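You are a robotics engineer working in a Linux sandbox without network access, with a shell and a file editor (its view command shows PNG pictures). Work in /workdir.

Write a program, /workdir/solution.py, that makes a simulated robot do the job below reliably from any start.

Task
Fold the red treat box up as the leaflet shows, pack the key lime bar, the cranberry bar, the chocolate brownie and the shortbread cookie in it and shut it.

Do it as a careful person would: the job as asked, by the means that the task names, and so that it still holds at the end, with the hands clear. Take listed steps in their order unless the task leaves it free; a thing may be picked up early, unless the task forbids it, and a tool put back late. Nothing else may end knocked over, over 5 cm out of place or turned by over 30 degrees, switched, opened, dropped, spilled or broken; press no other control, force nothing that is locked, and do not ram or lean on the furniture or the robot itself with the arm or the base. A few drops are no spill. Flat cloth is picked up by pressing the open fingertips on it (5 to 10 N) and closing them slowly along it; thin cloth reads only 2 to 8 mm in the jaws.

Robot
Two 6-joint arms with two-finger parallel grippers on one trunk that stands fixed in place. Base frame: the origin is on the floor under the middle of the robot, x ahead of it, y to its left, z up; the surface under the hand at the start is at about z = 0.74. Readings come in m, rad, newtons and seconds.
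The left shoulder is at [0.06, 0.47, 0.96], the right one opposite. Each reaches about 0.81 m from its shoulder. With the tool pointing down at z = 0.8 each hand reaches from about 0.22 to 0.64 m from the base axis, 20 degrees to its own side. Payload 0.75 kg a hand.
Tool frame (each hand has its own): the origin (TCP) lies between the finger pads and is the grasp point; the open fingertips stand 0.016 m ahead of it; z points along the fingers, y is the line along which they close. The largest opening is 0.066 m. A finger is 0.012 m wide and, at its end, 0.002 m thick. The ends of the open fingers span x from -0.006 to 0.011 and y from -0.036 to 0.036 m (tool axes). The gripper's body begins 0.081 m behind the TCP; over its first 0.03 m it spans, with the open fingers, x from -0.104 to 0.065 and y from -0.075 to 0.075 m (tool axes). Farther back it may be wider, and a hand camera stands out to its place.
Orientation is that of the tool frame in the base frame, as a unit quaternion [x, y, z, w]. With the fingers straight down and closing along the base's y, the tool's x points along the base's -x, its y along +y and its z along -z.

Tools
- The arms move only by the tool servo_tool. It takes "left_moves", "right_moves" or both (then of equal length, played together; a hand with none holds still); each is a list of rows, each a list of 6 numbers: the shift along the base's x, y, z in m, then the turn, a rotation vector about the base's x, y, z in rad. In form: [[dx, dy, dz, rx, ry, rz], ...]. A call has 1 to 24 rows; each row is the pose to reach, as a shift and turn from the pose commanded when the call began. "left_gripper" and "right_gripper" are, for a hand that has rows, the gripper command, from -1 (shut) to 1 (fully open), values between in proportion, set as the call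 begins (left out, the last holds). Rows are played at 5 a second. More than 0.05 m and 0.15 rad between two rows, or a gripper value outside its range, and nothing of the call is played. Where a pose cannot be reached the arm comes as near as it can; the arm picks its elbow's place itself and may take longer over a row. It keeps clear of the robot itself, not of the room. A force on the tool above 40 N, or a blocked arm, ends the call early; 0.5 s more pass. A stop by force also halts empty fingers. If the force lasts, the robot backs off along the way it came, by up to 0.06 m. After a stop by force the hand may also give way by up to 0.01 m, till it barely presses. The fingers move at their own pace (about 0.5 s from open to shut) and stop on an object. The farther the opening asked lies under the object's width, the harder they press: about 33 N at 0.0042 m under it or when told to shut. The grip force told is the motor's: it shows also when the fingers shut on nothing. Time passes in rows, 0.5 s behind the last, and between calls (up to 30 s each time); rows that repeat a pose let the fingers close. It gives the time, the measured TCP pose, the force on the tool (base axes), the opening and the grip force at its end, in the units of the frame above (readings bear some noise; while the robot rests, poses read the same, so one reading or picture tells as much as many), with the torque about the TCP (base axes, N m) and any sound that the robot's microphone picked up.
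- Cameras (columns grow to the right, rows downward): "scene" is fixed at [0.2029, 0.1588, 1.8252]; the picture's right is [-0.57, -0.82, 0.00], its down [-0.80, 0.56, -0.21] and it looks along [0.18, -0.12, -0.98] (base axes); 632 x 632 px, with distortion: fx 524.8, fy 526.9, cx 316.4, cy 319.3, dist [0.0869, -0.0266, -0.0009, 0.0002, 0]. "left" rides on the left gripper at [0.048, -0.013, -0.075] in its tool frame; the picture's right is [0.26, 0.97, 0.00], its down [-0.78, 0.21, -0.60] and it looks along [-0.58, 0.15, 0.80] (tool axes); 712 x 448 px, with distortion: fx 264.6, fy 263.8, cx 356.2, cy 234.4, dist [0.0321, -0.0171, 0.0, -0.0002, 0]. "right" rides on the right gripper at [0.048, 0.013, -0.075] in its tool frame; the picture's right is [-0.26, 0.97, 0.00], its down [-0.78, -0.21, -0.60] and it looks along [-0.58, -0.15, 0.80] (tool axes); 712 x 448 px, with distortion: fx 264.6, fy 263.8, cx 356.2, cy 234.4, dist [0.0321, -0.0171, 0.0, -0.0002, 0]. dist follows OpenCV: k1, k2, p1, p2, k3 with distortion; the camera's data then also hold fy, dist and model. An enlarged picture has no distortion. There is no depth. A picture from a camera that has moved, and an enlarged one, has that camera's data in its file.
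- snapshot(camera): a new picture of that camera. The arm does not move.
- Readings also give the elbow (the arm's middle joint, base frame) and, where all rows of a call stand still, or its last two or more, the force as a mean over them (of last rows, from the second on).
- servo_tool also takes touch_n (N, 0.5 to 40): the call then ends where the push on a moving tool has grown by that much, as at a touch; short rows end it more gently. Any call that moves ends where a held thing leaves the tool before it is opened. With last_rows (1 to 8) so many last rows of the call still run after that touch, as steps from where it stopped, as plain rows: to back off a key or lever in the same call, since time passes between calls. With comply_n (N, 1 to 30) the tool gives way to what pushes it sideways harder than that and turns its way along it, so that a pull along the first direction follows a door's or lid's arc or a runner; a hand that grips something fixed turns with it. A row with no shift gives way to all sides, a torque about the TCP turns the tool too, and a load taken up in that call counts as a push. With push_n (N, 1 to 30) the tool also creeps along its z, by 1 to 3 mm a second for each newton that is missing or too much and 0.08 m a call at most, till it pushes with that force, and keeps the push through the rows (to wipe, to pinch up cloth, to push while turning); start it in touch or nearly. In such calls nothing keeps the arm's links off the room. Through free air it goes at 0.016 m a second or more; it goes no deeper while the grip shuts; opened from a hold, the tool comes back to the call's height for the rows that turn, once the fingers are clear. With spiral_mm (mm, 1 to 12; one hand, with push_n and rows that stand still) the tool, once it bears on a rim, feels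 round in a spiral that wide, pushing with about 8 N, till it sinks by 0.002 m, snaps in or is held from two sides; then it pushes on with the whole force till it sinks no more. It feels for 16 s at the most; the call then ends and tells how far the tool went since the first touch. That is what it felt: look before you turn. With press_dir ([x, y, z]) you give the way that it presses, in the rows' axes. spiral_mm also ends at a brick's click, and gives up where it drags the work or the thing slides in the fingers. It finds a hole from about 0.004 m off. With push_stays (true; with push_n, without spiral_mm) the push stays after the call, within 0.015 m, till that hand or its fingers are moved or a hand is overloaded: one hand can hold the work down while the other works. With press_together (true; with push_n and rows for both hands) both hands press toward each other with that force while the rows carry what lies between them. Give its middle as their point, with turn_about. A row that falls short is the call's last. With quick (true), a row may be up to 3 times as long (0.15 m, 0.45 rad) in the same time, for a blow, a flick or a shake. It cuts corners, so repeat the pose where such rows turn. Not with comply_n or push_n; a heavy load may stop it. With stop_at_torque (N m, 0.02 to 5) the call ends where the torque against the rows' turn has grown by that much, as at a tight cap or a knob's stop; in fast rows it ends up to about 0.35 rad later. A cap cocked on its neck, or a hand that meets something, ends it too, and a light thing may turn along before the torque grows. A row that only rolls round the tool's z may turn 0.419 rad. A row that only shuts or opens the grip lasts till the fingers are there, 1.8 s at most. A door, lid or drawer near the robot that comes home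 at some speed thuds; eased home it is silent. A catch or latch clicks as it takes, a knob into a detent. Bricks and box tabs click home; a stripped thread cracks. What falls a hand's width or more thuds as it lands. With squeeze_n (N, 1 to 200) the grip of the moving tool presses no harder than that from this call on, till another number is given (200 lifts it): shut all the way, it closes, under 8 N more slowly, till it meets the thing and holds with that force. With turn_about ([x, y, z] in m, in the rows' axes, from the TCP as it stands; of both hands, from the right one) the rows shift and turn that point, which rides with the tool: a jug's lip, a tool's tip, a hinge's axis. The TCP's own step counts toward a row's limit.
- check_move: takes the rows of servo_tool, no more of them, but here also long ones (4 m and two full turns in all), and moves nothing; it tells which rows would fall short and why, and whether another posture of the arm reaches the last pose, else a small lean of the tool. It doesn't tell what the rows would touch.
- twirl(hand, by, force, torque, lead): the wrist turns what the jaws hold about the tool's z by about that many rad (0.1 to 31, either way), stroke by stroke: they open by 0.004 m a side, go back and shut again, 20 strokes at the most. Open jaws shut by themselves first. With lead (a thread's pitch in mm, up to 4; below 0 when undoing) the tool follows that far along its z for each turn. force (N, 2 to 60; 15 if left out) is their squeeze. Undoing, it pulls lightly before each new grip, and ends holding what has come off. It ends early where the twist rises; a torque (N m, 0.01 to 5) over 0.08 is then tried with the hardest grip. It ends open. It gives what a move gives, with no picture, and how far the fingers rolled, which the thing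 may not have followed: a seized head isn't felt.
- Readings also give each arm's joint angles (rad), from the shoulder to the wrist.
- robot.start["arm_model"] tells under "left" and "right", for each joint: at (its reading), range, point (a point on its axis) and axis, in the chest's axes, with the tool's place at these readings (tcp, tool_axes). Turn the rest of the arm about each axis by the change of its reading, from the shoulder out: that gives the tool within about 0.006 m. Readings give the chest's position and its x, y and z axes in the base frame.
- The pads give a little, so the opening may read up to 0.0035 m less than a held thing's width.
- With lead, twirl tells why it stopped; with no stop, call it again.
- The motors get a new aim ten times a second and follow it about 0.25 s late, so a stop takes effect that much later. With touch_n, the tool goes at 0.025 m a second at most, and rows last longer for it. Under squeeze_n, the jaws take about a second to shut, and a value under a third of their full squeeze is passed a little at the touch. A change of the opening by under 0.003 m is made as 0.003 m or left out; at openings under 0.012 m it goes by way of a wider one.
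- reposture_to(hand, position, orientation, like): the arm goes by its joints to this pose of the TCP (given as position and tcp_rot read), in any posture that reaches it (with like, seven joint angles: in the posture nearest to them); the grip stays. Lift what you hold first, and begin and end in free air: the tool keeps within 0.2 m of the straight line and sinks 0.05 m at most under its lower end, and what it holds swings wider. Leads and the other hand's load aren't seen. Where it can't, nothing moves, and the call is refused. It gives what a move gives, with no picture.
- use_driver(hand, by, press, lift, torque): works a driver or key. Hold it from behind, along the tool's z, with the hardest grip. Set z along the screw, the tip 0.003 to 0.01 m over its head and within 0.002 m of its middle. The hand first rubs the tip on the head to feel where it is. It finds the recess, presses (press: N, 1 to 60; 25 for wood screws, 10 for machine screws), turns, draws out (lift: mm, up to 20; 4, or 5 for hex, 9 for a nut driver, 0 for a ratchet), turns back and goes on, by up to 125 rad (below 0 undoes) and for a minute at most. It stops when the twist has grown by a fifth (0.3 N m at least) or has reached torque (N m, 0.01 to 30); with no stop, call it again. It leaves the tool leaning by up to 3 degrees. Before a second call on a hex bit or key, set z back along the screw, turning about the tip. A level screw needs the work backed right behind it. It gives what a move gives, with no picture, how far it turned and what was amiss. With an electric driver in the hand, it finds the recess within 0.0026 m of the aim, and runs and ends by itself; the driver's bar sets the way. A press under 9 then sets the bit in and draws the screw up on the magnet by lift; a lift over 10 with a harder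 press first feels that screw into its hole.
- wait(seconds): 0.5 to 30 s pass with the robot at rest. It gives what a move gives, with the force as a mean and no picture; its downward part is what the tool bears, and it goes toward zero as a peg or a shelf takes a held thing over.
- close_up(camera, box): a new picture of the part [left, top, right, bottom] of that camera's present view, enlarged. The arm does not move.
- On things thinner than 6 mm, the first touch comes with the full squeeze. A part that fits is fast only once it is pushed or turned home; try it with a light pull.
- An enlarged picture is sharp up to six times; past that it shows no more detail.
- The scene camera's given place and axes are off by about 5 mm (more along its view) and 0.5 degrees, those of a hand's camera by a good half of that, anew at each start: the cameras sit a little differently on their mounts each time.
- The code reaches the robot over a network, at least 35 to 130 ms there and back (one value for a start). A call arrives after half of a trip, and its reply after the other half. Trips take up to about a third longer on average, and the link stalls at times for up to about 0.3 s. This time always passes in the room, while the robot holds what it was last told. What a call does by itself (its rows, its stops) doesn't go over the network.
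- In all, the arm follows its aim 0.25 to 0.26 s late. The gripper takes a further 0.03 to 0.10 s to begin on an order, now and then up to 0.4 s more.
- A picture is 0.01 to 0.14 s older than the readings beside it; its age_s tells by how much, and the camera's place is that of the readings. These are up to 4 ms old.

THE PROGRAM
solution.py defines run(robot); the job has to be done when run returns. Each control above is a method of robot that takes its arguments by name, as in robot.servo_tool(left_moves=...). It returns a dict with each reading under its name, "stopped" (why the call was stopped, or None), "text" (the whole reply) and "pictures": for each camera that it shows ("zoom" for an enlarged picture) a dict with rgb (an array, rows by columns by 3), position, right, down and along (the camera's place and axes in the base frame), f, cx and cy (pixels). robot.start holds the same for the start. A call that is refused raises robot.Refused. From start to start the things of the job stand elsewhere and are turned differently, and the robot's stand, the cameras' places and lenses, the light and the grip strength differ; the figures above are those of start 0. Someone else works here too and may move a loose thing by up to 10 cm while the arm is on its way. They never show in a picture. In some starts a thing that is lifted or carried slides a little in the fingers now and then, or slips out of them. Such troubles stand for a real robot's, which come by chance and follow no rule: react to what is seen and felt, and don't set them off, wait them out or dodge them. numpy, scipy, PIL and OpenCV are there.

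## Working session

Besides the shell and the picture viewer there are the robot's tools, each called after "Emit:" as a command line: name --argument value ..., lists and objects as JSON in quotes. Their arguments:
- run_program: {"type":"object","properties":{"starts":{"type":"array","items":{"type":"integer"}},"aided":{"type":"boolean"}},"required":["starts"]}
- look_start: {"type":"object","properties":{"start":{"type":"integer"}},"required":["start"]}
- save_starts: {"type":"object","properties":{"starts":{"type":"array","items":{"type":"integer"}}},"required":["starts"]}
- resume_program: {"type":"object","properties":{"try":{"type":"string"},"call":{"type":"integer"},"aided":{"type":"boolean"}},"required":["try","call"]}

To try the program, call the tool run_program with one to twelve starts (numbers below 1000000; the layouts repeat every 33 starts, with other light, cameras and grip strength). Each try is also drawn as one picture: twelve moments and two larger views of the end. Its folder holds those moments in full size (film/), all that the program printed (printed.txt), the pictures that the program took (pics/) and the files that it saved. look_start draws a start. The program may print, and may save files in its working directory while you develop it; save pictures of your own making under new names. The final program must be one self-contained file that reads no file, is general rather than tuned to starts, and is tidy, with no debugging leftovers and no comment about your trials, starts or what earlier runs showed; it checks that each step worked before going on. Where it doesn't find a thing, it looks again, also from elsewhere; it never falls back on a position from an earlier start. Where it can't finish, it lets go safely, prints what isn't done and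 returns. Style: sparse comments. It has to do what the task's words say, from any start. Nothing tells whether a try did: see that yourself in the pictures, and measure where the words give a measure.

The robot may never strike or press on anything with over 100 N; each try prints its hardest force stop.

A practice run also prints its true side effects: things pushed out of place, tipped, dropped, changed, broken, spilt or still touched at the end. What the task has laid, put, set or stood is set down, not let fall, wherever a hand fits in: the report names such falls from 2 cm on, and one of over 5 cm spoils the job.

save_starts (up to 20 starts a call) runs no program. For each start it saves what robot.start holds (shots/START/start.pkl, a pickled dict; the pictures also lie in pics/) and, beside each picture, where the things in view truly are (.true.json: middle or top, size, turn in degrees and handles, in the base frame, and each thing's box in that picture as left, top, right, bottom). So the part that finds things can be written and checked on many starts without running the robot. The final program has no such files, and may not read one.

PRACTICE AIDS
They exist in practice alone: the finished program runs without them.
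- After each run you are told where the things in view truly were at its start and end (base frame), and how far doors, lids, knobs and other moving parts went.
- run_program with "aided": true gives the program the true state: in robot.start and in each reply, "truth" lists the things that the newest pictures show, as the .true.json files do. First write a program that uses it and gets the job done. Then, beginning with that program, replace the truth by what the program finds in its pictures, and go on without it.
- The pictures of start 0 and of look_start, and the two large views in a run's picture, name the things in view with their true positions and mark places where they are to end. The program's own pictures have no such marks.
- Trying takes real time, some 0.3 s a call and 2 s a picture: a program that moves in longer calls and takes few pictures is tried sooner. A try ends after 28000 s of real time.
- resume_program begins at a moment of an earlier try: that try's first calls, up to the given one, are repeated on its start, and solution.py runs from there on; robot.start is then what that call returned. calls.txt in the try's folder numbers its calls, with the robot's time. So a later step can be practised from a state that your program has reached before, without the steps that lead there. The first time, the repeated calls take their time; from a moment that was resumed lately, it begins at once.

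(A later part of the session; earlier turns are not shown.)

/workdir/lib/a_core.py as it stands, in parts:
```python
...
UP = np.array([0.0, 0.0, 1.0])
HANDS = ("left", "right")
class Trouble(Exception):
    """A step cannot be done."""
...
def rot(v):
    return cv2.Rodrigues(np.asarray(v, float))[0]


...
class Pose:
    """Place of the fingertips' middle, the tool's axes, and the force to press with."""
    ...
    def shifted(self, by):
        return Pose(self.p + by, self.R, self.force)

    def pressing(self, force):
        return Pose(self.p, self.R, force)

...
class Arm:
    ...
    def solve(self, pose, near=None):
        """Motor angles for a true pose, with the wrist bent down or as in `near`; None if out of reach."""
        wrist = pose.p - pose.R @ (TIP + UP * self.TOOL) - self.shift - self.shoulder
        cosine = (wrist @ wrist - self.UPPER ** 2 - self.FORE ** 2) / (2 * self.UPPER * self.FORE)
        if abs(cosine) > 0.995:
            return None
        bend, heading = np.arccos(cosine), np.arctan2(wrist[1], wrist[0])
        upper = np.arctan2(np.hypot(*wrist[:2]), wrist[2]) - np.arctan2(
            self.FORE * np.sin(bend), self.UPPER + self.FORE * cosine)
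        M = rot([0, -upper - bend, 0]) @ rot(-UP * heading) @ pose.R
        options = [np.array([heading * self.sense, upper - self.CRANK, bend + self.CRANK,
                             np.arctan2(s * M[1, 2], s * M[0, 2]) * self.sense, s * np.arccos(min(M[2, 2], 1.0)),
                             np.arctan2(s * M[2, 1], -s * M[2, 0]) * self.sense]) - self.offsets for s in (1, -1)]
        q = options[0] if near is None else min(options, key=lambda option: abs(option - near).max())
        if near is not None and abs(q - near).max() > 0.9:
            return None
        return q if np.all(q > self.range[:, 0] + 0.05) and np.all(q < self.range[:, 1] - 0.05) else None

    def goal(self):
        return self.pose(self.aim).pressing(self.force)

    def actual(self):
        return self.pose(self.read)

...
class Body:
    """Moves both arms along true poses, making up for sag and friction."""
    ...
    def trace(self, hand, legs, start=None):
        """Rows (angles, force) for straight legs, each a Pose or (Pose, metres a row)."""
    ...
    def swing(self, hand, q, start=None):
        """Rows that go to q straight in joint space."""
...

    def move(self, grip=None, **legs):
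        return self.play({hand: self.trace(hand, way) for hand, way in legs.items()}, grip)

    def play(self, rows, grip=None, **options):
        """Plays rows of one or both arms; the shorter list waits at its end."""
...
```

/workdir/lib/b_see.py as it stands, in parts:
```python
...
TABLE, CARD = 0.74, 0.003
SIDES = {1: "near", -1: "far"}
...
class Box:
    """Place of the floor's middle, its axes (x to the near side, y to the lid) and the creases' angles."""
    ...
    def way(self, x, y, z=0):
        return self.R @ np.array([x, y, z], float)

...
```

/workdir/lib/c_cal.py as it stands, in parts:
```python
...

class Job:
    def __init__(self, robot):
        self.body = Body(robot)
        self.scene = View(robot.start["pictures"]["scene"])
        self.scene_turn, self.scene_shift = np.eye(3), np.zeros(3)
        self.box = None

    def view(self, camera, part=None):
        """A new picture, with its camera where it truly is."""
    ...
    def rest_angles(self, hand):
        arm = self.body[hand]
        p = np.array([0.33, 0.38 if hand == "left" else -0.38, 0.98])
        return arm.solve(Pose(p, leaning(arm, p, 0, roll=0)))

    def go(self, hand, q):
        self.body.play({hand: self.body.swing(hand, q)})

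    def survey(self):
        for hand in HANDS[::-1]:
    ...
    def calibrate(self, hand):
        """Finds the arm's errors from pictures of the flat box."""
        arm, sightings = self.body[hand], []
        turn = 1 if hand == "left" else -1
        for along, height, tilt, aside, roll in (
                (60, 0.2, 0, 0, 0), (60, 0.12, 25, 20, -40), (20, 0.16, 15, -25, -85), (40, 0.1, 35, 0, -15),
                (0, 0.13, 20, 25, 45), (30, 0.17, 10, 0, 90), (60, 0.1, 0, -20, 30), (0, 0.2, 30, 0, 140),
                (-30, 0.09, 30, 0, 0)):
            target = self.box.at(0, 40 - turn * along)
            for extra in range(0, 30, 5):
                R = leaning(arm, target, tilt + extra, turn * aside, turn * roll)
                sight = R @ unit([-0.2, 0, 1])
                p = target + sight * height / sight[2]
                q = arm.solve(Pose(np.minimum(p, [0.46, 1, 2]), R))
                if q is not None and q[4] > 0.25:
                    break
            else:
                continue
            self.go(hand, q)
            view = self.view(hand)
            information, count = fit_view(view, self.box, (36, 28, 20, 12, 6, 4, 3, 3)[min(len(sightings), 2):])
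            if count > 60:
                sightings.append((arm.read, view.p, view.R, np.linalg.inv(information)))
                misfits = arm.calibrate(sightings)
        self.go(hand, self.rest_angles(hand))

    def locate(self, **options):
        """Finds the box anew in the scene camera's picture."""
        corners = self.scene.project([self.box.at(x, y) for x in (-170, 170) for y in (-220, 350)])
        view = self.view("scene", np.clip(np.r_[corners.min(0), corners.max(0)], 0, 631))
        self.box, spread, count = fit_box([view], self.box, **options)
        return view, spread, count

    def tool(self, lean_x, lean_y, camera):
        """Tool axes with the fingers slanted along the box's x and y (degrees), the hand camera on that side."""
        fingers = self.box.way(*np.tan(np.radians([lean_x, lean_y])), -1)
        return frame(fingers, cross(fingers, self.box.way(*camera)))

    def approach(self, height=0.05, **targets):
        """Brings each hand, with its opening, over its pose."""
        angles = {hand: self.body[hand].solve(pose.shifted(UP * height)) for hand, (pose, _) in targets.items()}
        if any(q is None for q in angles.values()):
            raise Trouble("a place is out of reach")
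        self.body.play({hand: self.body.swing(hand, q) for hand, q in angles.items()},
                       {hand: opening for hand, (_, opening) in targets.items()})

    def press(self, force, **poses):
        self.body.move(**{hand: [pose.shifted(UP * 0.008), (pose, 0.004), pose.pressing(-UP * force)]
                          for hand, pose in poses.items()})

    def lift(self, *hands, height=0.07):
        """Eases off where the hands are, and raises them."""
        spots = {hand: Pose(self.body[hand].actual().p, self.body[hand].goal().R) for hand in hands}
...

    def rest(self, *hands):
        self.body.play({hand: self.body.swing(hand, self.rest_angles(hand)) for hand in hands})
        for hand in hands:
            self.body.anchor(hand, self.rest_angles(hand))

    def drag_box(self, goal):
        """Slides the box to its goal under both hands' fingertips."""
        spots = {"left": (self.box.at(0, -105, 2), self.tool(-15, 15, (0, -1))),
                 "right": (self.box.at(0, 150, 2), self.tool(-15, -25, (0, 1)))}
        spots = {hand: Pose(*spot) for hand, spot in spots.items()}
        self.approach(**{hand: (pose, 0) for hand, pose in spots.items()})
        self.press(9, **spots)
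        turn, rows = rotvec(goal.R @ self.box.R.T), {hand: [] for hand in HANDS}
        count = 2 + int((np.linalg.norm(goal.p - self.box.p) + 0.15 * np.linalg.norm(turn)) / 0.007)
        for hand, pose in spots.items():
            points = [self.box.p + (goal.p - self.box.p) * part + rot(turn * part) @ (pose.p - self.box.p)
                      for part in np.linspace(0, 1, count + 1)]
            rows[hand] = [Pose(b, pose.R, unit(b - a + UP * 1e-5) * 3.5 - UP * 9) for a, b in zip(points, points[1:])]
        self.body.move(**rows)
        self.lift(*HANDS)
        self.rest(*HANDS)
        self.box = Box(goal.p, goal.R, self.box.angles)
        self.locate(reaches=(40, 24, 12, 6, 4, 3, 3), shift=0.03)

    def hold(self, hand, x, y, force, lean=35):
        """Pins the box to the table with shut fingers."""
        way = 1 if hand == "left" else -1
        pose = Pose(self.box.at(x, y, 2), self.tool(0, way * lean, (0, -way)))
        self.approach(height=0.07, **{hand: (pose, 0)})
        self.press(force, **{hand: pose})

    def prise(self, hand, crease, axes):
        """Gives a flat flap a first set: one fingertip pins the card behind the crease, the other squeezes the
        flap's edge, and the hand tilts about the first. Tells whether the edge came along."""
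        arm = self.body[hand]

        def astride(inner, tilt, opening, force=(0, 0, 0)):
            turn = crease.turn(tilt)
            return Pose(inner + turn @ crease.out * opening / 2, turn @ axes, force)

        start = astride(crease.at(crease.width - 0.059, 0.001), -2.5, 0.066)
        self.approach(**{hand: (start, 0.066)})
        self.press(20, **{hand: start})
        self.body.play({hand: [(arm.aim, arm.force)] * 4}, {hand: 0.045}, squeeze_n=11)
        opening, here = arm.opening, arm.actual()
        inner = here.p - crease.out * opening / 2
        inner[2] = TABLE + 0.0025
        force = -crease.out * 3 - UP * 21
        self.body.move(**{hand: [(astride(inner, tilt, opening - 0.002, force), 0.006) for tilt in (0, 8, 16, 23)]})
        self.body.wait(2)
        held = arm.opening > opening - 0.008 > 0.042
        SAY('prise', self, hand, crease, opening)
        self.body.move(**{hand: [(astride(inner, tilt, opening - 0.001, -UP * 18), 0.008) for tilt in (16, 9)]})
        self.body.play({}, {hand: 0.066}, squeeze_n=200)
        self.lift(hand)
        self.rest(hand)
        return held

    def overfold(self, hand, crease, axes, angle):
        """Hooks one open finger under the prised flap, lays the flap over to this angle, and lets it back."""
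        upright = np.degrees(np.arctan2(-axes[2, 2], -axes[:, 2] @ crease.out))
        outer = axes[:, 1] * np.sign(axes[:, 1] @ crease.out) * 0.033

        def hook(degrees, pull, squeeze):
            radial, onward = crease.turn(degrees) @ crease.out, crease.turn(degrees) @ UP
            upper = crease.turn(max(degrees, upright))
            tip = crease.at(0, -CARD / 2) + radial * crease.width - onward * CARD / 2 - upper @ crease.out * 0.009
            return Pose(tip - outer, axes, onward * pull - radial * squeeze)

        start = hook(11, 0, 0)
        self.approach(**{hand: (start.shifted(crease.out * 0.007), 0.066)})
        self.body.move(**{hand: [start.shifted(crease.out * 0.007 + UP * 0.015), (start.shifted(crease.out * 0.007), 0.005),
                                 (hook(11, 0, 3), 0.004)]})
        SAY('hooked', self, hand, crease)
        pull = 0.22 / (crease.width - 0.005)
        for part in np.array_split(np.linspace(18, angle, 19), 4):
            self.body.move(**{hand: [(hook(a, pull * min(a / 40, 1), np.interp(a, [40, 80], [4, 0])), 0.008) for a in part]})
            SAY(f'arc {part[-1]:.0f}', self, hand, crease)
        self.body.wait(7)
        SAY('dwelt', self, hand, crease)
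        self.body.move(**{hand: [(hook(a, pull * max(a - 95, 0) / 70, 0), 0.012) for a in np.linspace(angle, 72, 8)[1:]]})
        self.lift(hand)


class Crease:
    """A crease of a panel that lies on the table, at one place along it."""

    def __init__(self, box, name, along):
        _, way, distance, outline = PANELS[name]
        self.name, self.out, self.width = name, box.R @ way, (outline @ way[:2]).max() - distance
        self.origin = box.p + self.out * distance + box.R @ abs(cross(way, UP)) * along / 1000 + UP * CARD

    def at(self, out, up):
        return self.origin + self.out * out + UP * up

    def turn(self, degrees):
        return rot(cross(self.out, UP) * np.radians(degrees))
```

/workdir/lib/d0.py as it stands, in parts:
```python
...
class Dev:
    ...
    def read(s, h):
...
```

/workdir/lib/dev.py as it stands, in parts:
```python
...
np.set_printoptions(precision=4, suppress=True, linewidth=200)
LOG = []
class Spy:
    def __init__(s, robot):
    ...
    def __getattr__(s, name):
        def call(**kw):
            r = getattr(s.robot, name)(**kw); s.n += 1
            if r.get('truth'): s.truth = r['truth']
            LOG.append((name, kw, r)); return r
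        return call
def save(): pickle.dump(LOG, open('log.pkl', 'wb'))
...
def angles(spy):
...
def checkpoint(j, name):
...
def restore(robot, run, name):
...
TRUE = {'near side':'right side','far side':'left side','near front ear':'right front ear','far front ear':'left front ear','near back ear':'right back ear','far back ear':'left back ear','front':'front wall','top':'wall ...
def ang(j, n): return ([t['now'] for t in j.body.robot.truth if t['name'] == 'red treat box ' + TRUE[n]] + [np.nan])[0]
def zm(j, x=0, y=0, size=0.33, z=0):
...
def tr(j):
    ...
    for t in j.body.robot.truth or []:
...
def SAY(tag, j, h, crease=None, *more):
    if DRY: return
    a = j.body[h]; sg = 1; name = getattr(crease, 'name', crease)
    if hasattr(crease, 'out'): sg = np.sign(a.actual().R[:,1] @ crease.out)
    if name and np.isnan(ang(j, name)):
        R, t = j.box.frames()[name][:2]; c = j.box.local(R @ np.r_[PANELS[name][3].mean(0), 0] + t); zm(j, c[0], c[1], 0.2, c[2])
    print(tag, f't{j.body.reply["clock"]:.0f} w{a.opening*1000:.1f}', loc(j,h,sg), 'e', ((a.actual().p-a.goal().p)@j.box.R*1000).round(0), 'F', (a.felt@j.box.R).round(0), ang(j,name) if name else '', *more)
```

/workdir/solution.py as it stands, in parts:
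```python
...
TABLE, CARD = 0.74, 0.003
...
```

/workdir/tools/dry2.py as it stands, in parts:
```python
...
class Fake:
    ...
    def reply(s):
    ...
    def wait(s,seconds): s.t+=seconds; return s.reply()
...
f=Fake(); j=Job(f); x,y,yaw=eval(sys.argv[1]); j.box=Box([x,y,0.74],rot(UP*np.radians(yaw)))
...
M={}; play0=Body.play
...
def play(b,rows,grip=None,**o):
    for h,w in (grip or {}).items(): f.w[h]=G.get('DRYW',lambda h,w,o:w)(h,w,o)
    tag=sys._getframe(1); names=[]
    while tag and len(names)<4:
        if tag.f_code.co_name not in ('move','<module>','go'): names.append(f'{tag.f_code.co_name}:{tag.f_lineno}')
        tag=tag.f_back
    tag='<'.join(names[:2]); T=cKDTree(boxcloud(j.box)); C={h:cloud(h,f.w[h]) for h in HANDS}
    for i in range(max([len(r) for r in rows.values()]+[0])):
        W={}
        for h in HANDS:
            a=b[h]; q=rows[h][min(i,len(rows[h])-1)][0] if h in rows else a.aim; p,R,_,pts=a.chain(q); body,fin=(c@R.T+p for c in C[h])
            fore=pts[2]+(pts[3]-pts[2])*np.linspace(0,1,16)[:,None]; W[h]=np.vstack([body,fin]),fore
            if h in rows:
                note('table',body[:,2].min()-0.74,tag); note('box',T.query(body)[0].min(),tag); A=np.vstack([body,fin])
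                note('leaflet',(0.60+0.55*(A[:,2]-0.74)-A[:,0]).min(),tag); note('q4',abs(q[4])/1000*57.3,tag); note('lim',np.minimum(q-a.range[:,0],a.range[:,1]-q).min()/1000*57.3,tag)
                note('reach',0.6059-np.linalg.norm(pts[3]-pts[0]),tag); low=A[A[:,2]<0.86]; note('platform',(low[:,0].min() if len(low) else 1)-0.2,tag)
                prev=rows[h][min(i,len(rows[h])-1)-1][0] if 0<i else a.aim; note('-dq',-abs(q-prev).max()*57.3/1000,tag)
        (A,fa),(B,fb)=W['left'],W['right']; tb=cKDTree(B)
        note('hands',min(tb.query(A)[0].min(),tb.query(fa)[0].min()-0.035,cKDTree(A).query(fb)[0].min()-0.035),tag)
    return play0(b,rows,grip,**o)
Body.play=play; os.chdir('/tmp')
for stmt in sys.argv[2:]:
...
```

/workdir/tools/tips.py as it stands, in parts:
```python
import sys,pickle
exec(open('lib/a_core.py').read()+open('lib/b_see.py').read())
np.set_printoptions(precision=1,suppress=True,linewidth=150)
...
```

```bash
cd /workdir; python3 - <<'E'
s=open('lib/a_core.py').read()
s=s.replace('''        """Motor angles for a true pose, with the wrist bent down or as in `near`; None if out of reach."""''','''        """Motor angles for a true pose, next to `near` or with the forearm least twisted; None if out of reach."""''')
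s=s.replace('''        q = options[0] if near is None else min(options, key=lambda option: abs(option - near).max())
        if near is not None and abs(q - near).max() > 0.9:
            return None
        return q if np.all(q > self.range[:, 0] + 0.05) and np.all(q < self.range[:, 1] - 0.05) else None
''','''        options = [q for q in options if np.all(q > self.range[:, 0] + 0.05) and np.all(q < self.range[:, 1] - 0.05)
                   and (near is None or abs(q - near).max() < 0.9)]
        return min(options, key=lambda q: abs(q[3]) + 0.3 * abs(q[5]), default=None)
''')
s=s.replace('''    def move(self, grip=None, **legs):''','''    def open(self, hand, opening):
        if abs(self[hand].opening - opening) > 0.002:
            self.play({}, {hand: opening}, squeeze_n=200)

    def move(self, grip=None, **legs):''')
open('lib/a_core.py','w').write(s)
s=open('lib/c_cal.py').read()
s=s.replace("q is not None and q[4] > 0.25","q is not None and abs(q[4]) > 0.25")
s=s.replace("""    def go(self, hand, q):
        self.body.play({hand: self.body.swing(hand, q)})

""","")
s=s.replace("self.go(hand, q)","self.body.anchor(hand, q)").replace("self.go(hand, self.rest_angles(hand))","self.rest(hand)")
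a=s.index("    def approach("); b=s.index("    def press(")
s=s[:a]+'''    def approach(self, hand, pose, opening, height=0.05):
        """Brings the hand over the pose, with its fingers this far apart."""
        q = self.body[hand].solve(pose.shifted(UP * height))
        if q is None:
            raise Trouble(f"the {hand} hand cannot reach {np.round(pose.p, 3)}")
        self.body.open(hand, opening)
        self.body.anchor(hand, q)

'''+s[b:]
s=s.replace("""        self.body.play({hand: self.body.swing(hand, self.rest_angles(hand)) for hand in hands})
""","")
s=s.replace("""        spots = {hand: Pose(*spot) for hand, spot in spots.items()}
        self.approach(**{hand: (pose, 0) for hand, pose in spots.items()})
""","""        spots = {hand: touching(*spot) for hand, spot in spots.items()}
        for hand, pose in spots.items():
            self.approach(hand, pose, 0)
""")
s=s.replace("""        pose = Pose(self.box.at(x, y, 2), self.tool(0, way * lean, (0, -way)))
        self.approach(height=0.07, **{hand: (pose, 0)})
""","""        pose = touching(self.box.at(x, y, 1.5), self.tool(0, way * lean, (0, -way)))
        self.approach(hand, pose, 0, 0.07)
""")
s=s.replace("self.approach(**{hand: (start, 0.066)})","self.approach(hand, start, 0.066)").replace("self.approach(**{hand: (start.shifted(crease.out * 0.007), 0.066)})","self.approach(hand, start.shifted(crease.out * 0.007), 0.066, 0.07)")
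s=s.replace("return Pose(tip - outer, axes, onward","return touching(tip - outer, axes, onward").replace("crease.width - 0.059, 0.001","crease.width - 0.059, -0.0005").replace("inner[2] = TABLE + 0.0025","inner[2] = TABLE + 0.002")
s=s.replace("self.body.play({}, {hand: 0.066}, squeeze_n=200)","self.body.open(hand, 0.066)")
s=s.replace('''class Job:''','''def touching(p, axes, force=(0, 0, 0)):
    """The pose at which the lower corner of slanted fingertips is as high as p."""
    return Pose(p + UP * 0.0045 * abs(axes[2, 0]), axes, force)


class Job:''')
open('lib/c_cal.py','w').write(s)
s=open('tools/dry2.py').read()
s=s.replace("Body.play=play;","""anchor0=Body.anchor
def anchor(b,h,q):
    a=b[h]; rows=[(a.aim+(q-a.aim)*t,np.zeros(3)) for t in np.linspace(0,1,16)[1:]]; keep={k:M.get(k) for k in ('q4','-dq')}
    play(b,{h:rows},dry=True)
    for k,v in keep.items():
        if v: M[k]=v
        else: M.pop(k,None)
    anchor0(b,h,q); f.t+=1.5
Body.anchor=anchor; Body.play=play;""").replace("    return play0(b,rows,grip,**o)","    if 'dry' not in o: return play0(b,rows,grip,**o)").replace("('move','<module>','go')","('move','<module>','anchor')")
open('tools/dry2.py','w').write(s)
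E
./mk exp/none.py; python3 tools/dry2.py 0.43,0.09,150 "j.drag_box(Box([0.415,0.11,.74],rot(UP*np.pi)))" \
 "j.prise('left',Crease(j.box,'far side',-10),j.tool(0,8,(0,-1)))" "j.prise('left',Crease(j.box,'near side',-10),j.tool(0,8,(0,-1)))" "j.hold('right',0,50,22,40)" \
 "j.overfold('left',Crease(j.box,'far side',-30),j.tool(15,30,(0,-1)),148)" "j.box.angles['far side']=87; j.rest('left')"  "j.overfold('left',Crease(j.box,'near side',-25),j.tool(-15,42,(0,-1)),148)"; grep -n "hook(a, pull" solution.py
```

```text
j.drag_box(Box([0.415,0.11,.74],rot(UP*np.pi))) 21s table=51 box=50 leaflet=107 lim=27 reach=137 platform=38 hands=105 q4=22 -dq=-5
j.prise('left',Crease(j.box,'far side',-10),j.tool 18s table=58 box=57 leaflet=42 lim=10 reach=32 platform=205 hands=370 q4=31 -dq=-6
j.prise('left',Crease(j.box,'near side',-10),j.too 17s table=58 box=57 leaflet=219 lim=29 reach=141 platform=26 hands=341 q4=32 -dq=-5
j.hold('right',0,50,22,40) 5s table=34 box=32 leaflet=142 lim=14 reach=73 platform=139 hands=253 q4=35 -dq=-4
j.overfold('left',Crease(j.box,'far side',-30),j.t 21s table=57 box=55 leaflet=19[overfold:732] lim=11 reach=45 platform=182 hands=32 q4=57 -dq=-3
j.box.angles['far side']=87; j.rest('left') 2s table=178 box=139 leaflet=132 lim=32 reach=83 platform=308 hands=73
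j.overfold('left',Crease(j.box,'near side',-25),j. 21s table=32 box=29 leaflet=196 lim=41 reach=238 platform=10[overfold:732] hands=56 q4=23 -dq=-15
737:            self.body.move(**{hand: [(hook(a, pull * min(a / 40, 1), np.interp(a, [40, 80], [4, 0])), 0.008) for a in part]})
741:        self.body.move(**{hand: [(hook(a, pull * max(a - 95, 0) / 70, 0), 0.012) for a in np.linspace(angle, 72, 8)[1:]]})
```

```bash
cd /workdir; cat > exp/e13.py <<'E'
def run(robot):
    j = restore(robot, '016_start18', 'cal'); b = j.body
    def look(*names):
        v, sp, n = j.locate(creases=names); print('SEEN', j.box.p.round(4), np.degrees(j.box.yaw).round(1), [round(j.box.angles[k]) for k in names], n, '| true', tr(j))
    try:
        j.drag_box(Box([0.415, 0.125, TABLE], rot(UP*np.pi))); print(j.box.p, np.degrees(j.box.yaw), tr(j)); checkpoint(j, 'placed')
        for n in ('far side', 'near side'):
            print(j.prise('left', Crease(j.box, n, -10), j.tool(0, 8, (0, -1)))); j.box.angles[n] = 12; look()
        checkpoint(j, 'prised')
        for n, along, lean in (('far side', -30, (15, 30)), ('near side', -25, (-15, 42))):
            j.hold('right', 0, 50, 22, 40); SAY('hold', j, 'right')
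            j.overfold('left', Crease(j.box, n, along), j.tool(*lean, (0, -1)), 148); j.lift('right'); j.rest(*HANDS); j.box.angles[n] = 85; look(n)
        checkpoint(j, 'sides')
    finally: save()
E
./mk exp/e13.py
```

```text
(no output)
```

Emit:
resume_program --try "runs/016_start18" --call 40 --aided true

```text
start 18: the program ran to its end; ended at 202 s after 61 calls; force stops 0; side effects: none; picture: runs/024_start18/film.png
truly, at the start (base frame, m): red treat box middle [0.424, 0.149, 0.741], turned -175.0 degrees; key lime bar middle [0.431, 0.468, 0.749], turned -144.0 degrees; red treat box inside top [0.424, 0.148, 0.743], turned -175.0 degrees; cranberry bar middle [0.326, 0.401, 0.749], turned -169.0 degrees; chocolate brownie middle [0.588, 0.349, 0.749], turned 123.0 degrees; shortbread cookie middle [0.48, -0.237, 0.749], turned 94.0 degrees; red treat box right back ear middle [0.323, 0.035, 0.741], turned to 0.0 degrees (shut 90.0, open 0.0); red treat box right lid wing middle [0.342, -0.068, 0.741], turned to 0.0 degrees (shut 90.0, open 0.0); red treat box inner wall middle [0.41, 0.309, 0.741], turned to 0.0 degrees (shut 90.0, open 0.0); red treat box wall top middle [0.412, 0.282, 0.741], turned to -0.0 degrees (shut 90.0, open 0.0); red treat box right side middle [0.314, 0.14, 0.741], turned to 0.0 degrees (shut 90.0, open 0.0); red treat box front wall middle [0.415, 0.255, 0.741], turned to -0.0 degrees (shut 90.0, open 0.0); red treat box back wall middle [0.433, 0.044, 0.741], turned to -0.0 degrees (shut 90.0, open 0.0); red treat box lid middle [0.442, -0.056, 0.741], turned to 0.0 degrees (shut 90.0, open 0.0); red treat box left front ear middle [0.525, 0.266, 0.741], turned to -0.0 degrees (shut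 90.0, open 0.0); red treat box right front ear middle [0.304, 0.247, 0.741], turned to -0.0 degrees (shut 90.0, open 0.0)
truly, at the end (base frame, m): red treat box middle [0.415, 0.127, 0.741], turned -178.0 degrees; key lime bar middle [0.431, 0.468, 0.749], turned -144.0 degrees; red treat box inside top [0.415, 0.125, 0.743], turned -178.0 degrees; cranberry bar middle [0.326, 0.401, 0.749], turned -169.0 degrees; chocolate brownie middle [0.588, 0.349, 0.749], turned 123.0 degrees; shortbread cookie middle [0.48, -0.237, 0.749], turned 94.0 degrees; red treat box right front ear middle [0.319, 0.231, 0.765], turned to -7.9 degrees (shut 90.0, open 0.0); red treat box inner wall middle [0.41, 0.287, 0.742], turned to 0.0 degrees (shut 90.0, open 0.0); red treat box wall top middle [0.411, 0.26, 0.742], turned to 0.5 degrees (shut 90.0, open 0.0); red treat box front wall middle [0.412, 0.233, 0.742], turned to 0.1 degrees (shut 90.0, open 0.0); red treat box left front ear middle [0.502, 0.237, 0.765], turned to -0.8 degrees (shut 90.0, open 0.0); red treat box lid flap middle [0.423, -0.175, 0.742], turned to 0.0 degrees (shut 90.0, open 0.0); red treat box right side middle [0.326, 0.124, 0.766], turned to 84.4 degrees (shut 90.0, open 0.0); red treat box left side middle [0.505, 0.129, 0.765], turned to 81.3 degrees (shut 90.0, open 0.0); flashlight battery middle [0.546, 0.68, 0.889], turned -90.0 degrees; red treat box right lid wing middle [0.32, -0.085, 0.742], turned to 0.3 degrees (shut 90.0, open 0.0)
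truly, parts that move: red treat box right back ear turns from 90 (shut) to 0 (open) degrees: 0 at the start, -20.6 to 0.1 on the way, -7.9 at the end; red treat box right lid wing turns from 90 (shut) to 0 (open) degrees: 0 at the start, 0 to 0.3 on the way, 0.3 at the end; red treat box inner wall turns from 90 (shut) to 0 (open) degrees: 0 at the start, 0 to 0 on the way, 0 at the end; red treat box wall top turns from 90 (shut) to 0 (open) degrees: -0 at the start, -0 to 0.6 on the way, 0.5 at the end; red treat box right side turns from 90 (shut) to 0 (open) degrees: 0 at the start, 0 to 143.5 on the way, 84.4 at the end; red treat box front wall turns from 90 (shut) to 0 (open) degrees: -0 at the start, -0 to 0.3 on the way, 0.1 at the end; red treat box back wall turns from 90 (shut) to 0 (open) degrees: -0 at the start, -0 to 0.2 on the way, 0 at the end; red treat box lid turns from 90 (shut) to 0 (open) degrees: 0 at the start, -0.2 to 0.1 on the way, -0 at the end
[0.4191 0.1265 0.74  ] 179.96606772810986  box [ 0. -0.  1.] 0.0 tilt 0
[ck placed: call 50]
prise t105 w52.1 [-125.2  -13.1   22. ] e [ 3. -3. -1.] F [-6.  2. 13.] 28.7 0.0608
False
SEEN [0.4073 0.1257 0.74  ] 182.1 [] 550 | true far side=12 box [1. 0. 0.] -0.1 tilt 0
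prise t127 w55.1 [128.9 -11.1  22.7] e [-1.  0. -1.] F [ 7. -3. 21.] 30.6 0.0591
True
SEEN [0.4128 0.1241 0.74  ] 180.8 [] 486 | true near side=12 far side=12 box [ 0. -0.  0.] 0.2 tilt 0
[ck prised: call 71]
hold t139 w0.0 [ 3.2 47.   3.6] e [ 3. -3. -1.] F [ 1.  1. 26.] 
hooked t143 w65.9 [-131.7  -30.8    3.5] e [-1. -1.  1.] F [-16.   5.  -5.] 13.8
arc 47 t145 w65.9 [-117.2  -32.8   27.5] e [ 0. -3. -1.] F [-17.   4.  -5.] 46.7
arc 83 t146 w65.9 [-93.3 -32.6  40.3] e [-1. -3. -1.] F [-16.   4.  -6.] 81.0
arc 119 t148 w65.9 [-69.  -32.3  37. ] e [ 0. -2. -1.] F [-12.   3.  -2.] 117.9
arc 148 t149 w65.6 [-58.8 -32.4  29.6] e [-4. -2.  4.] F [-10.   3.   6.] 136.6
dwelt t157 w65.9 [-57.7 -32.6  28.7] e [-3. -2.  3.] F [-7.  2.  4.] 138.4
SEEN [0.4129 0.1268 0.74  ] 181.5 [86] 412 | true near side=12 far side=81 box [0. 0. 0.] 0.5 tilt 0
hold t172 w0.0 [ 3.  47.4  3.6] e [ 3. -3. -1.] F [ 6.  6. 25.] 
hooked t176 w65.9 [131.6 -24.2   2.1] e [ 1.  1. -1.] F [ 6. -3.  7.] 10.7
arc 47 t178 w65.9 [116.8 -24.2  29.6] e [-1.  1.  0.] F [ 6. -0. -8.] 48.3
arc 83 t180 w65.9 [ 93.8 -24.9  42. ] e [1. 0. 0.] F [10. -2.  0.] 80.7
arc 119 t181 w65.9 [ 67.  -24.8  38.6] e [-2.  0.  0.] F [ 9. -3.  6.] 119.0
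arc 148 t183 w65.9 [ 54.6 -24.4  28.9] e [-0.  0.  3.] F [12. -8. 15.] 140.8
dwelt t190 w65.9 [ 53.9 -23.2  27.2] e [-1.  2.  1.] F [ 7. -3. 10.] 143.5
SEEN [0.4146 0.1282 0.74  ] 181.3 [110] 367 | true near side=84 far side=81 near front ear=-8 box [-0. -0.  0.] 0.7 tilt 0
[ck sides: call 101]
```

```bash
cd /workdir
python3 - <<'E'
s=open('lib/c_cal.py').read()
a=s.index("    def overfold("); b=s.index("class Crease")
s=s[:a]+'''    def hook(self, hand, crease, axes, gap=11):
        """Sets one open finger under a prised flap's edge. Gives the finger's pose for each angle of the flap."""
        upright = np.degrees(np.arctan2(-axes[2, 2], -axes[:, 2] @ crease.out))
        outer = axes[:, 1] * np.sign(axes[:, 1] @ crease.out) * 0.033

        def pose(angle, pull=0, squeeze=0, depth=0.009):
            radial, onward = crease.turn(angle) @ crease.out, crease.turn(angle) @ UP
            edge = crease.at(0, -CARD / 2) + radial * crease.width - onward * CARD / 2
            tip = edge - crease.turn(max(angle, upright)) @ crease.out * depth
            return touching(tip - outer, axes, onward * pull - radial * squeeze)

        start = pose(gap).shifted(crease.out * 0.008)
        self.approach(hand, start, 0.066, 0.07)
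        self.body.move(**{hand: [start.shifted(UP * 0.015), (start, 0.005), (pose(gap, 0, 3), 0.004)]})
        SAY('hooked', self, hand, crease)
        return pose

    def overfold(self, hand, crease, axes, angle):
        """Lays a prised flap over to this angle, keeps it there till the crease has set, and lets it back."""
        arm, pose, pull = self.body[hand], self.hook(hand, crease, axes), 0.22 / (crease.width - 0.005)
        self.body.move(**{hand: [(pose(a, pull * min(a / 40, 1), np.interp(a, [40, 80], [4, 0])), 0.008)
                                 for a in np.linspace(18, angle, 19)]})
        self.body.wait(1)
        SAY('arc', self, hand, crease)
        lag = (arm.goal().p - arm.actual().p) @ crease.turn(angle) @ UP
        self.body.move(**{hand: [pose(angle, pull + np.clip(lag * 1500, -4, 6))]})
        self.body.wait(7)
        SAY('dwelt', self, hand, crease)
        self.body.move(**{hand: [(pose(a, pull * max(a - 95, 0) / 70), 0.012) for a in np.linspace(angle, 72, 8)[1:]]})
        self.lift(hand)

    def fold_ear(self, hand, side, end, axes, angle):
        """Sweeps an ear in with shut fingers, far past square, so that it springs back to square."""
        def pose(degrees, radius=36, push=0):
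            sine, cosine = np.sin(np.radians(degrees)), np.cos(np.radians(degrees))
            onward = self.box.way(-side * cosine, -end * sine)
            tip = self.box.at(side * (89 - radius * sine), end * (78 + radius * cosine), 30)
            return Pose(tip - onward * (bulge(axes, onward, 0.017) + CARD / 2), axes, onward * push)

        name = f"{SIDES[side]} {'front' if end < 0 else 'back'} ear"
        start = pose(0).shifted(self.box.way(side * 0.02, 0))
        self.approach(hand, start, 0)
        self.body.move(**{hand: [start, *[(pose(a, push=1.5), 0.009) for a in np.linspace(0, angle, 14)]]})
        self.body.wait(6)
        SAY('ear', self, hand, name, ang(self, SIDES[side] + ' side'))
        self.body.move(**{hand: [(pose(a), 0.012) for a in np.linspace(angle, 70, 7)[1:]]})
        self.lift(hand, height=0.05)

    def raise_front(self):
        """Stands the front wall up against the ears, and bends its upper part inward."""
        crease = Crease(self.box, "front", 0, 0.0998)
        pose = self.hook("left", crease, self.tool(0, 30, (1, 0)), gap=5)
        for part in np.array_split(np.linspace(9, 126, 24), 4):
            self.body.move(left=[(pose(a, np.interp(a, [0, 20, 95, 115], [0, 2.5, 3, 5]), np.interp(a, [20, 50], [2, 0]),
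                                       np.interp(a, [10, 40, 100, 126], [0.009, 0.014, 0.014, 0.022])), 0.012) for a in part])
            SAY(f'front {part[-1]:.0f}', self, 'left', crease, ang(self, 'top'), ang(self, 'inner'))
        self.body.wait(4)
        self.body.move(left=[(pose(a, depth=0.016), 0.015) for a in np.linspace(115, 62, 8)])
        self.lift("left", height=0.05)

    def roll_front(self):
        """One finger rolls the inner wall down over the ears while the other backs the front wall, till they pinch."""
        axes = self.tool(0, 0, (1, 0))

        def pose(y, z, opening, force=(0, 0, 0)):
            return Pose(self.box.at(0, y - opening / 2, z), axes, self.box.way(*force))

        def on_wall(degrees):
            sine, cosine = np.sin(np.radians(degrees)), np.cos(np.radians(degrees))
            return -74.7 + 36 * cosine + 1.5 * sine, 49.6 - 36 * sine + 1.5 * cosine

        self.approach("left", pose(-132, 80, 66), 0.066, 0.04)
        self.body.move(left=[pose(-132, 80, 66), (pose(-75, 84, 66, (0, 3, 0)), 0.012)])
        SAY('roll', self, 'left', 'front', ang(self, 'top'), ang(self, 'inner'))
        for part in ((-70, -55, -40), (-25, -10, 5, 18)):
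            self.body.move(left=[(pose(*on_wall(a), 66, (0, -6 * np.sin(np.radians(min(a, -15))), -6 * np.cos(np.radians(a)))), 0.01)
                                 for a in part])
            SAY(f'roll {part[-1]}', self, 'left', 'front', ang(self, 'top'), ang(self, 'inner'))
        for a in (18, 30, 42, 53, 63, 72, 80, 88):
            y, z = on_wall(a)
            opening = y + 83 - 0.087 * max(40 - z, 0)
            rows = self.body.trace("left", [(pose(y, z, opening, (0, 4, -6 * np.cos(np.radians(a)))), 0.008)])
            self.body.play({"left": rows}, {"left": opening / 1000})
            SAY(f'pinch {a} {opening:.1f}', self, 'left', 'front', ang(self, 'top'), ang(self, 'inner'), self.body.reply['left_grip_force'])
        self.body.play({"left": rows[-1:] * 4}, {"left": 0})
        SAY('shut', self, 'left', 'front', ang(self, 'top'), ang(self, 'inner'), self.body.reply['left_grip_force'])
        self.body.move(left=[self.body["left"].goal().pressing((0, 0, 0))])
        self.body.open("left", 0.05)
        self.lift("left")


def bulge(axes, way, rise):
    """How far the shut fingers stand out that way from their tip, up to this height over it."""
    back = np.linspace(0, 0.04, 21)[:, None]
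    corners = np.vstack([([x, y, 0] + back * [wider, np.sign(y) * 0.435, -1]) @ axes.T
                         for x, wider in ((-0.0045, -0.39), (0.0045, 0.21)) for y in (-0.002, 0.002)])
    return (corners[corners[:, 2] < rise] @ way).max()


'''+s[b:]
s=s.replace("def __init__(self, box, name, along):","def __init__(self, box, name, along, width=None):").replace("box.R @ way, (outline @ way[:2]).max() - distance","box.R @ way, width or (outline @ way[:2]).max() - distance")
s=s.replace("held = arm.opening > opening - 0.008 > 0.042","held = arm.opening > 0.042")
open('lib/c_cal.py','w').write(s)
s=open('lib/dev.py').read()
s=s.replace("ang(j,name) if name else '', *more)","ang(j,name) if name else '', *more, *EXTRA)\n    EXTRA.clear()").replace("LOG.append((name, kw, r)); return r","EXTRA.extend(l[-70:] for l in r.get('text', '').split('\\n') if l and not l.startswith(('left_', 'right_', 'chest', 'clock', 'left joints allow', 'right joints allow')) and name in ('servo_tool', 'wait', 'reposture_to'))\n            LOG.append((name, kw, r)); return r").replace("LOG = []","LOG = []; EXTRA = []")
s=s.replace("def ang(j, n): return ([t['now'] for t in j.body.robot.truth if","def ang(j, n): return ([t['now'] for t in j.body.robot.truth or [] if")
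open('lib/dev.py','w').write(s)
E
./mk exp/none.py; python3 tools/dry2.py 0.415,0.12,180 "j.box.angles.update({'far side':84,'near side':84}); j.hold('right',0,200,12,30)" \
 "j.fold_ear('left',-1,-1,j.tool(0,0,(0.7,-0.7)),160)" "j.fold_ear('left',1,-1,j.tool(20,5,(0.7,-0.7)),160)" "j.lift('right'); j.rest(*HANDS); j.box.angles.update({'far front ear':90,'near front ear':90}); j.hold('left',0,-110,12,40)" \
 "j.fold_ear('right',-1,1,j.tool(-5,-32,(0.5,0.8)),160)" "j.fold_ear('right',1,1,j.tool(12,-25,(0.5,0.8)),160)" "j.lift('left'); j.rest(*HANDS); j.box.angles.update({'far back ear':90,'near back ear':90})" \
 "j.prise('left',Crease(j.box,'inner',0,0.0449),j.tool(8,0,(1,0)))" "j.hold('right',0,45,20,35)" "j.raise_front()" "j.box.angles.update(front=54,top=25,inner=15); j.rest('left')" "j.box.angles.update(front=90,top=90,inner=90); j.roll_front()"
```

```text
j.box.angles.update({'far side':84,'near side':84} 6s table=50 box=49 leaflet=148 lim=29 reach=148 platform=139 hands=359 q4=33 -dq=-4
j.fold_ear('left',-1,-1,j.tool(0,0,(0.7,-0.7)),160 18s table=117 box=69 leaflet=42 lim=21 reach=64 platform=199 hands=137 q4=56 -dq=-3
j.fold_ear('left',1,-1,j.tool(20,5,(0.7,-0.7)),160 19s table=85 box=57 leaflet=141 lim=32 reach=120 platform=68 hands=115 q4=54 -dq=-4
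j.lift('right'); j.rest(*HANDS); j.box.angles.upda 11s table=34 box=43 leaflet=142 q4=33 lim=29 reach=148 platform=139 -dq=-6 hands=171
TROUBLE the right hand cannot reach [0.541 0.006 0.77 ]
j.fold_ear('right',-1,1,j.tool(-5,-32,(0.5,0.8)),1 2s table=127 box=113 leaflet=72 lim=7[approach:649<fold_ear:760] reach=12[approach:649<fold_ear:760] platform=311 hands=206
j.fold_ear('right',1,1,j.tool(12,-25,(0.5,0.8)),16 17s table=74 box=52 leaflet=85 lim=9 reach=16 platform=46 hands=85 q4=42 -dq=-4
j.lift('left'); j.rest(*HANDS); j.box.angles.updat 7s table=34 box=43 leaflet=142 q4=41 lim=29 reach=81 platform=139 -dq=-6 hands=137
j.prise('left',Crease(j.box,'inner',0,0.0449),j.to 18s table=58 box=23 leaflet=104 lim=27 reach=126 platform=168 hands=474 q4=50 -dq=-5
j.hold('right',0,45,20,35) 5s table=42 box=30 leaflet=145 lim=11 reach=51 platform=139 hands=229 q4=40 -dq=-3
j.raise_front() 20s table=55 box=83 leaflet=126 lim=40 reach=175 platform=155 hands=1[raise_front:772] q4=38 -dq=-5
j.box.angles.update(front=54,top=25,inner=15); j.r 2s table=189 box=132 leaflet=204 lim=49 reach=205 platform=800 hands=85
j.box.angles.update(front=90,top=90,inner=90); j.r 19s table=101 box=50 leaflet=138 lim=34 reach=144 platform=155 hands=5[roll_front:801] q4=49 -dq=-4
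```

```bash
cd /workdir && ls && ls lib exp tools runs && cat mk
```

```text
exp
lib
mk
pics
runs
shots
solution.py
start0
tools
view
exp:
e1.py
e10.py
e11.py
e12.py
e13.py
e2.py
e3.py
e4.py
e5.py
e6.py
e7.py
e8.py
e9.py
none.py

lib:
a_core.py
b_see.py
c_cal.py
d0.py
dev.py
k0.py

runs:
002_start0
003_start0
004_start13
005_start1
005_start13
005_start5
006_start13
007_start13
008_start13
009_start13
010_start13
011_start13
012_start13
013_start13
014_start13
015_start18
015_start2
016_start18
017_start18
018_start18
019_start18
020_start18
021_start18
022_start18
023_start18
024_start18

tools:
cmdest.py
ctl.py
ctl2.py
ctl3.py
dry.py
dry2.py
fing.py
fit0.py
kin0.py
kin1.py
mont.py
ortho0.py
ortho1.py
replay.py
summ.py
t_scene.py
tips.py
#!/bin/bash
cat lib/a_core.py lib/b_see.py lib/c_*.py lib/dev.py "$@" > solution.py
```

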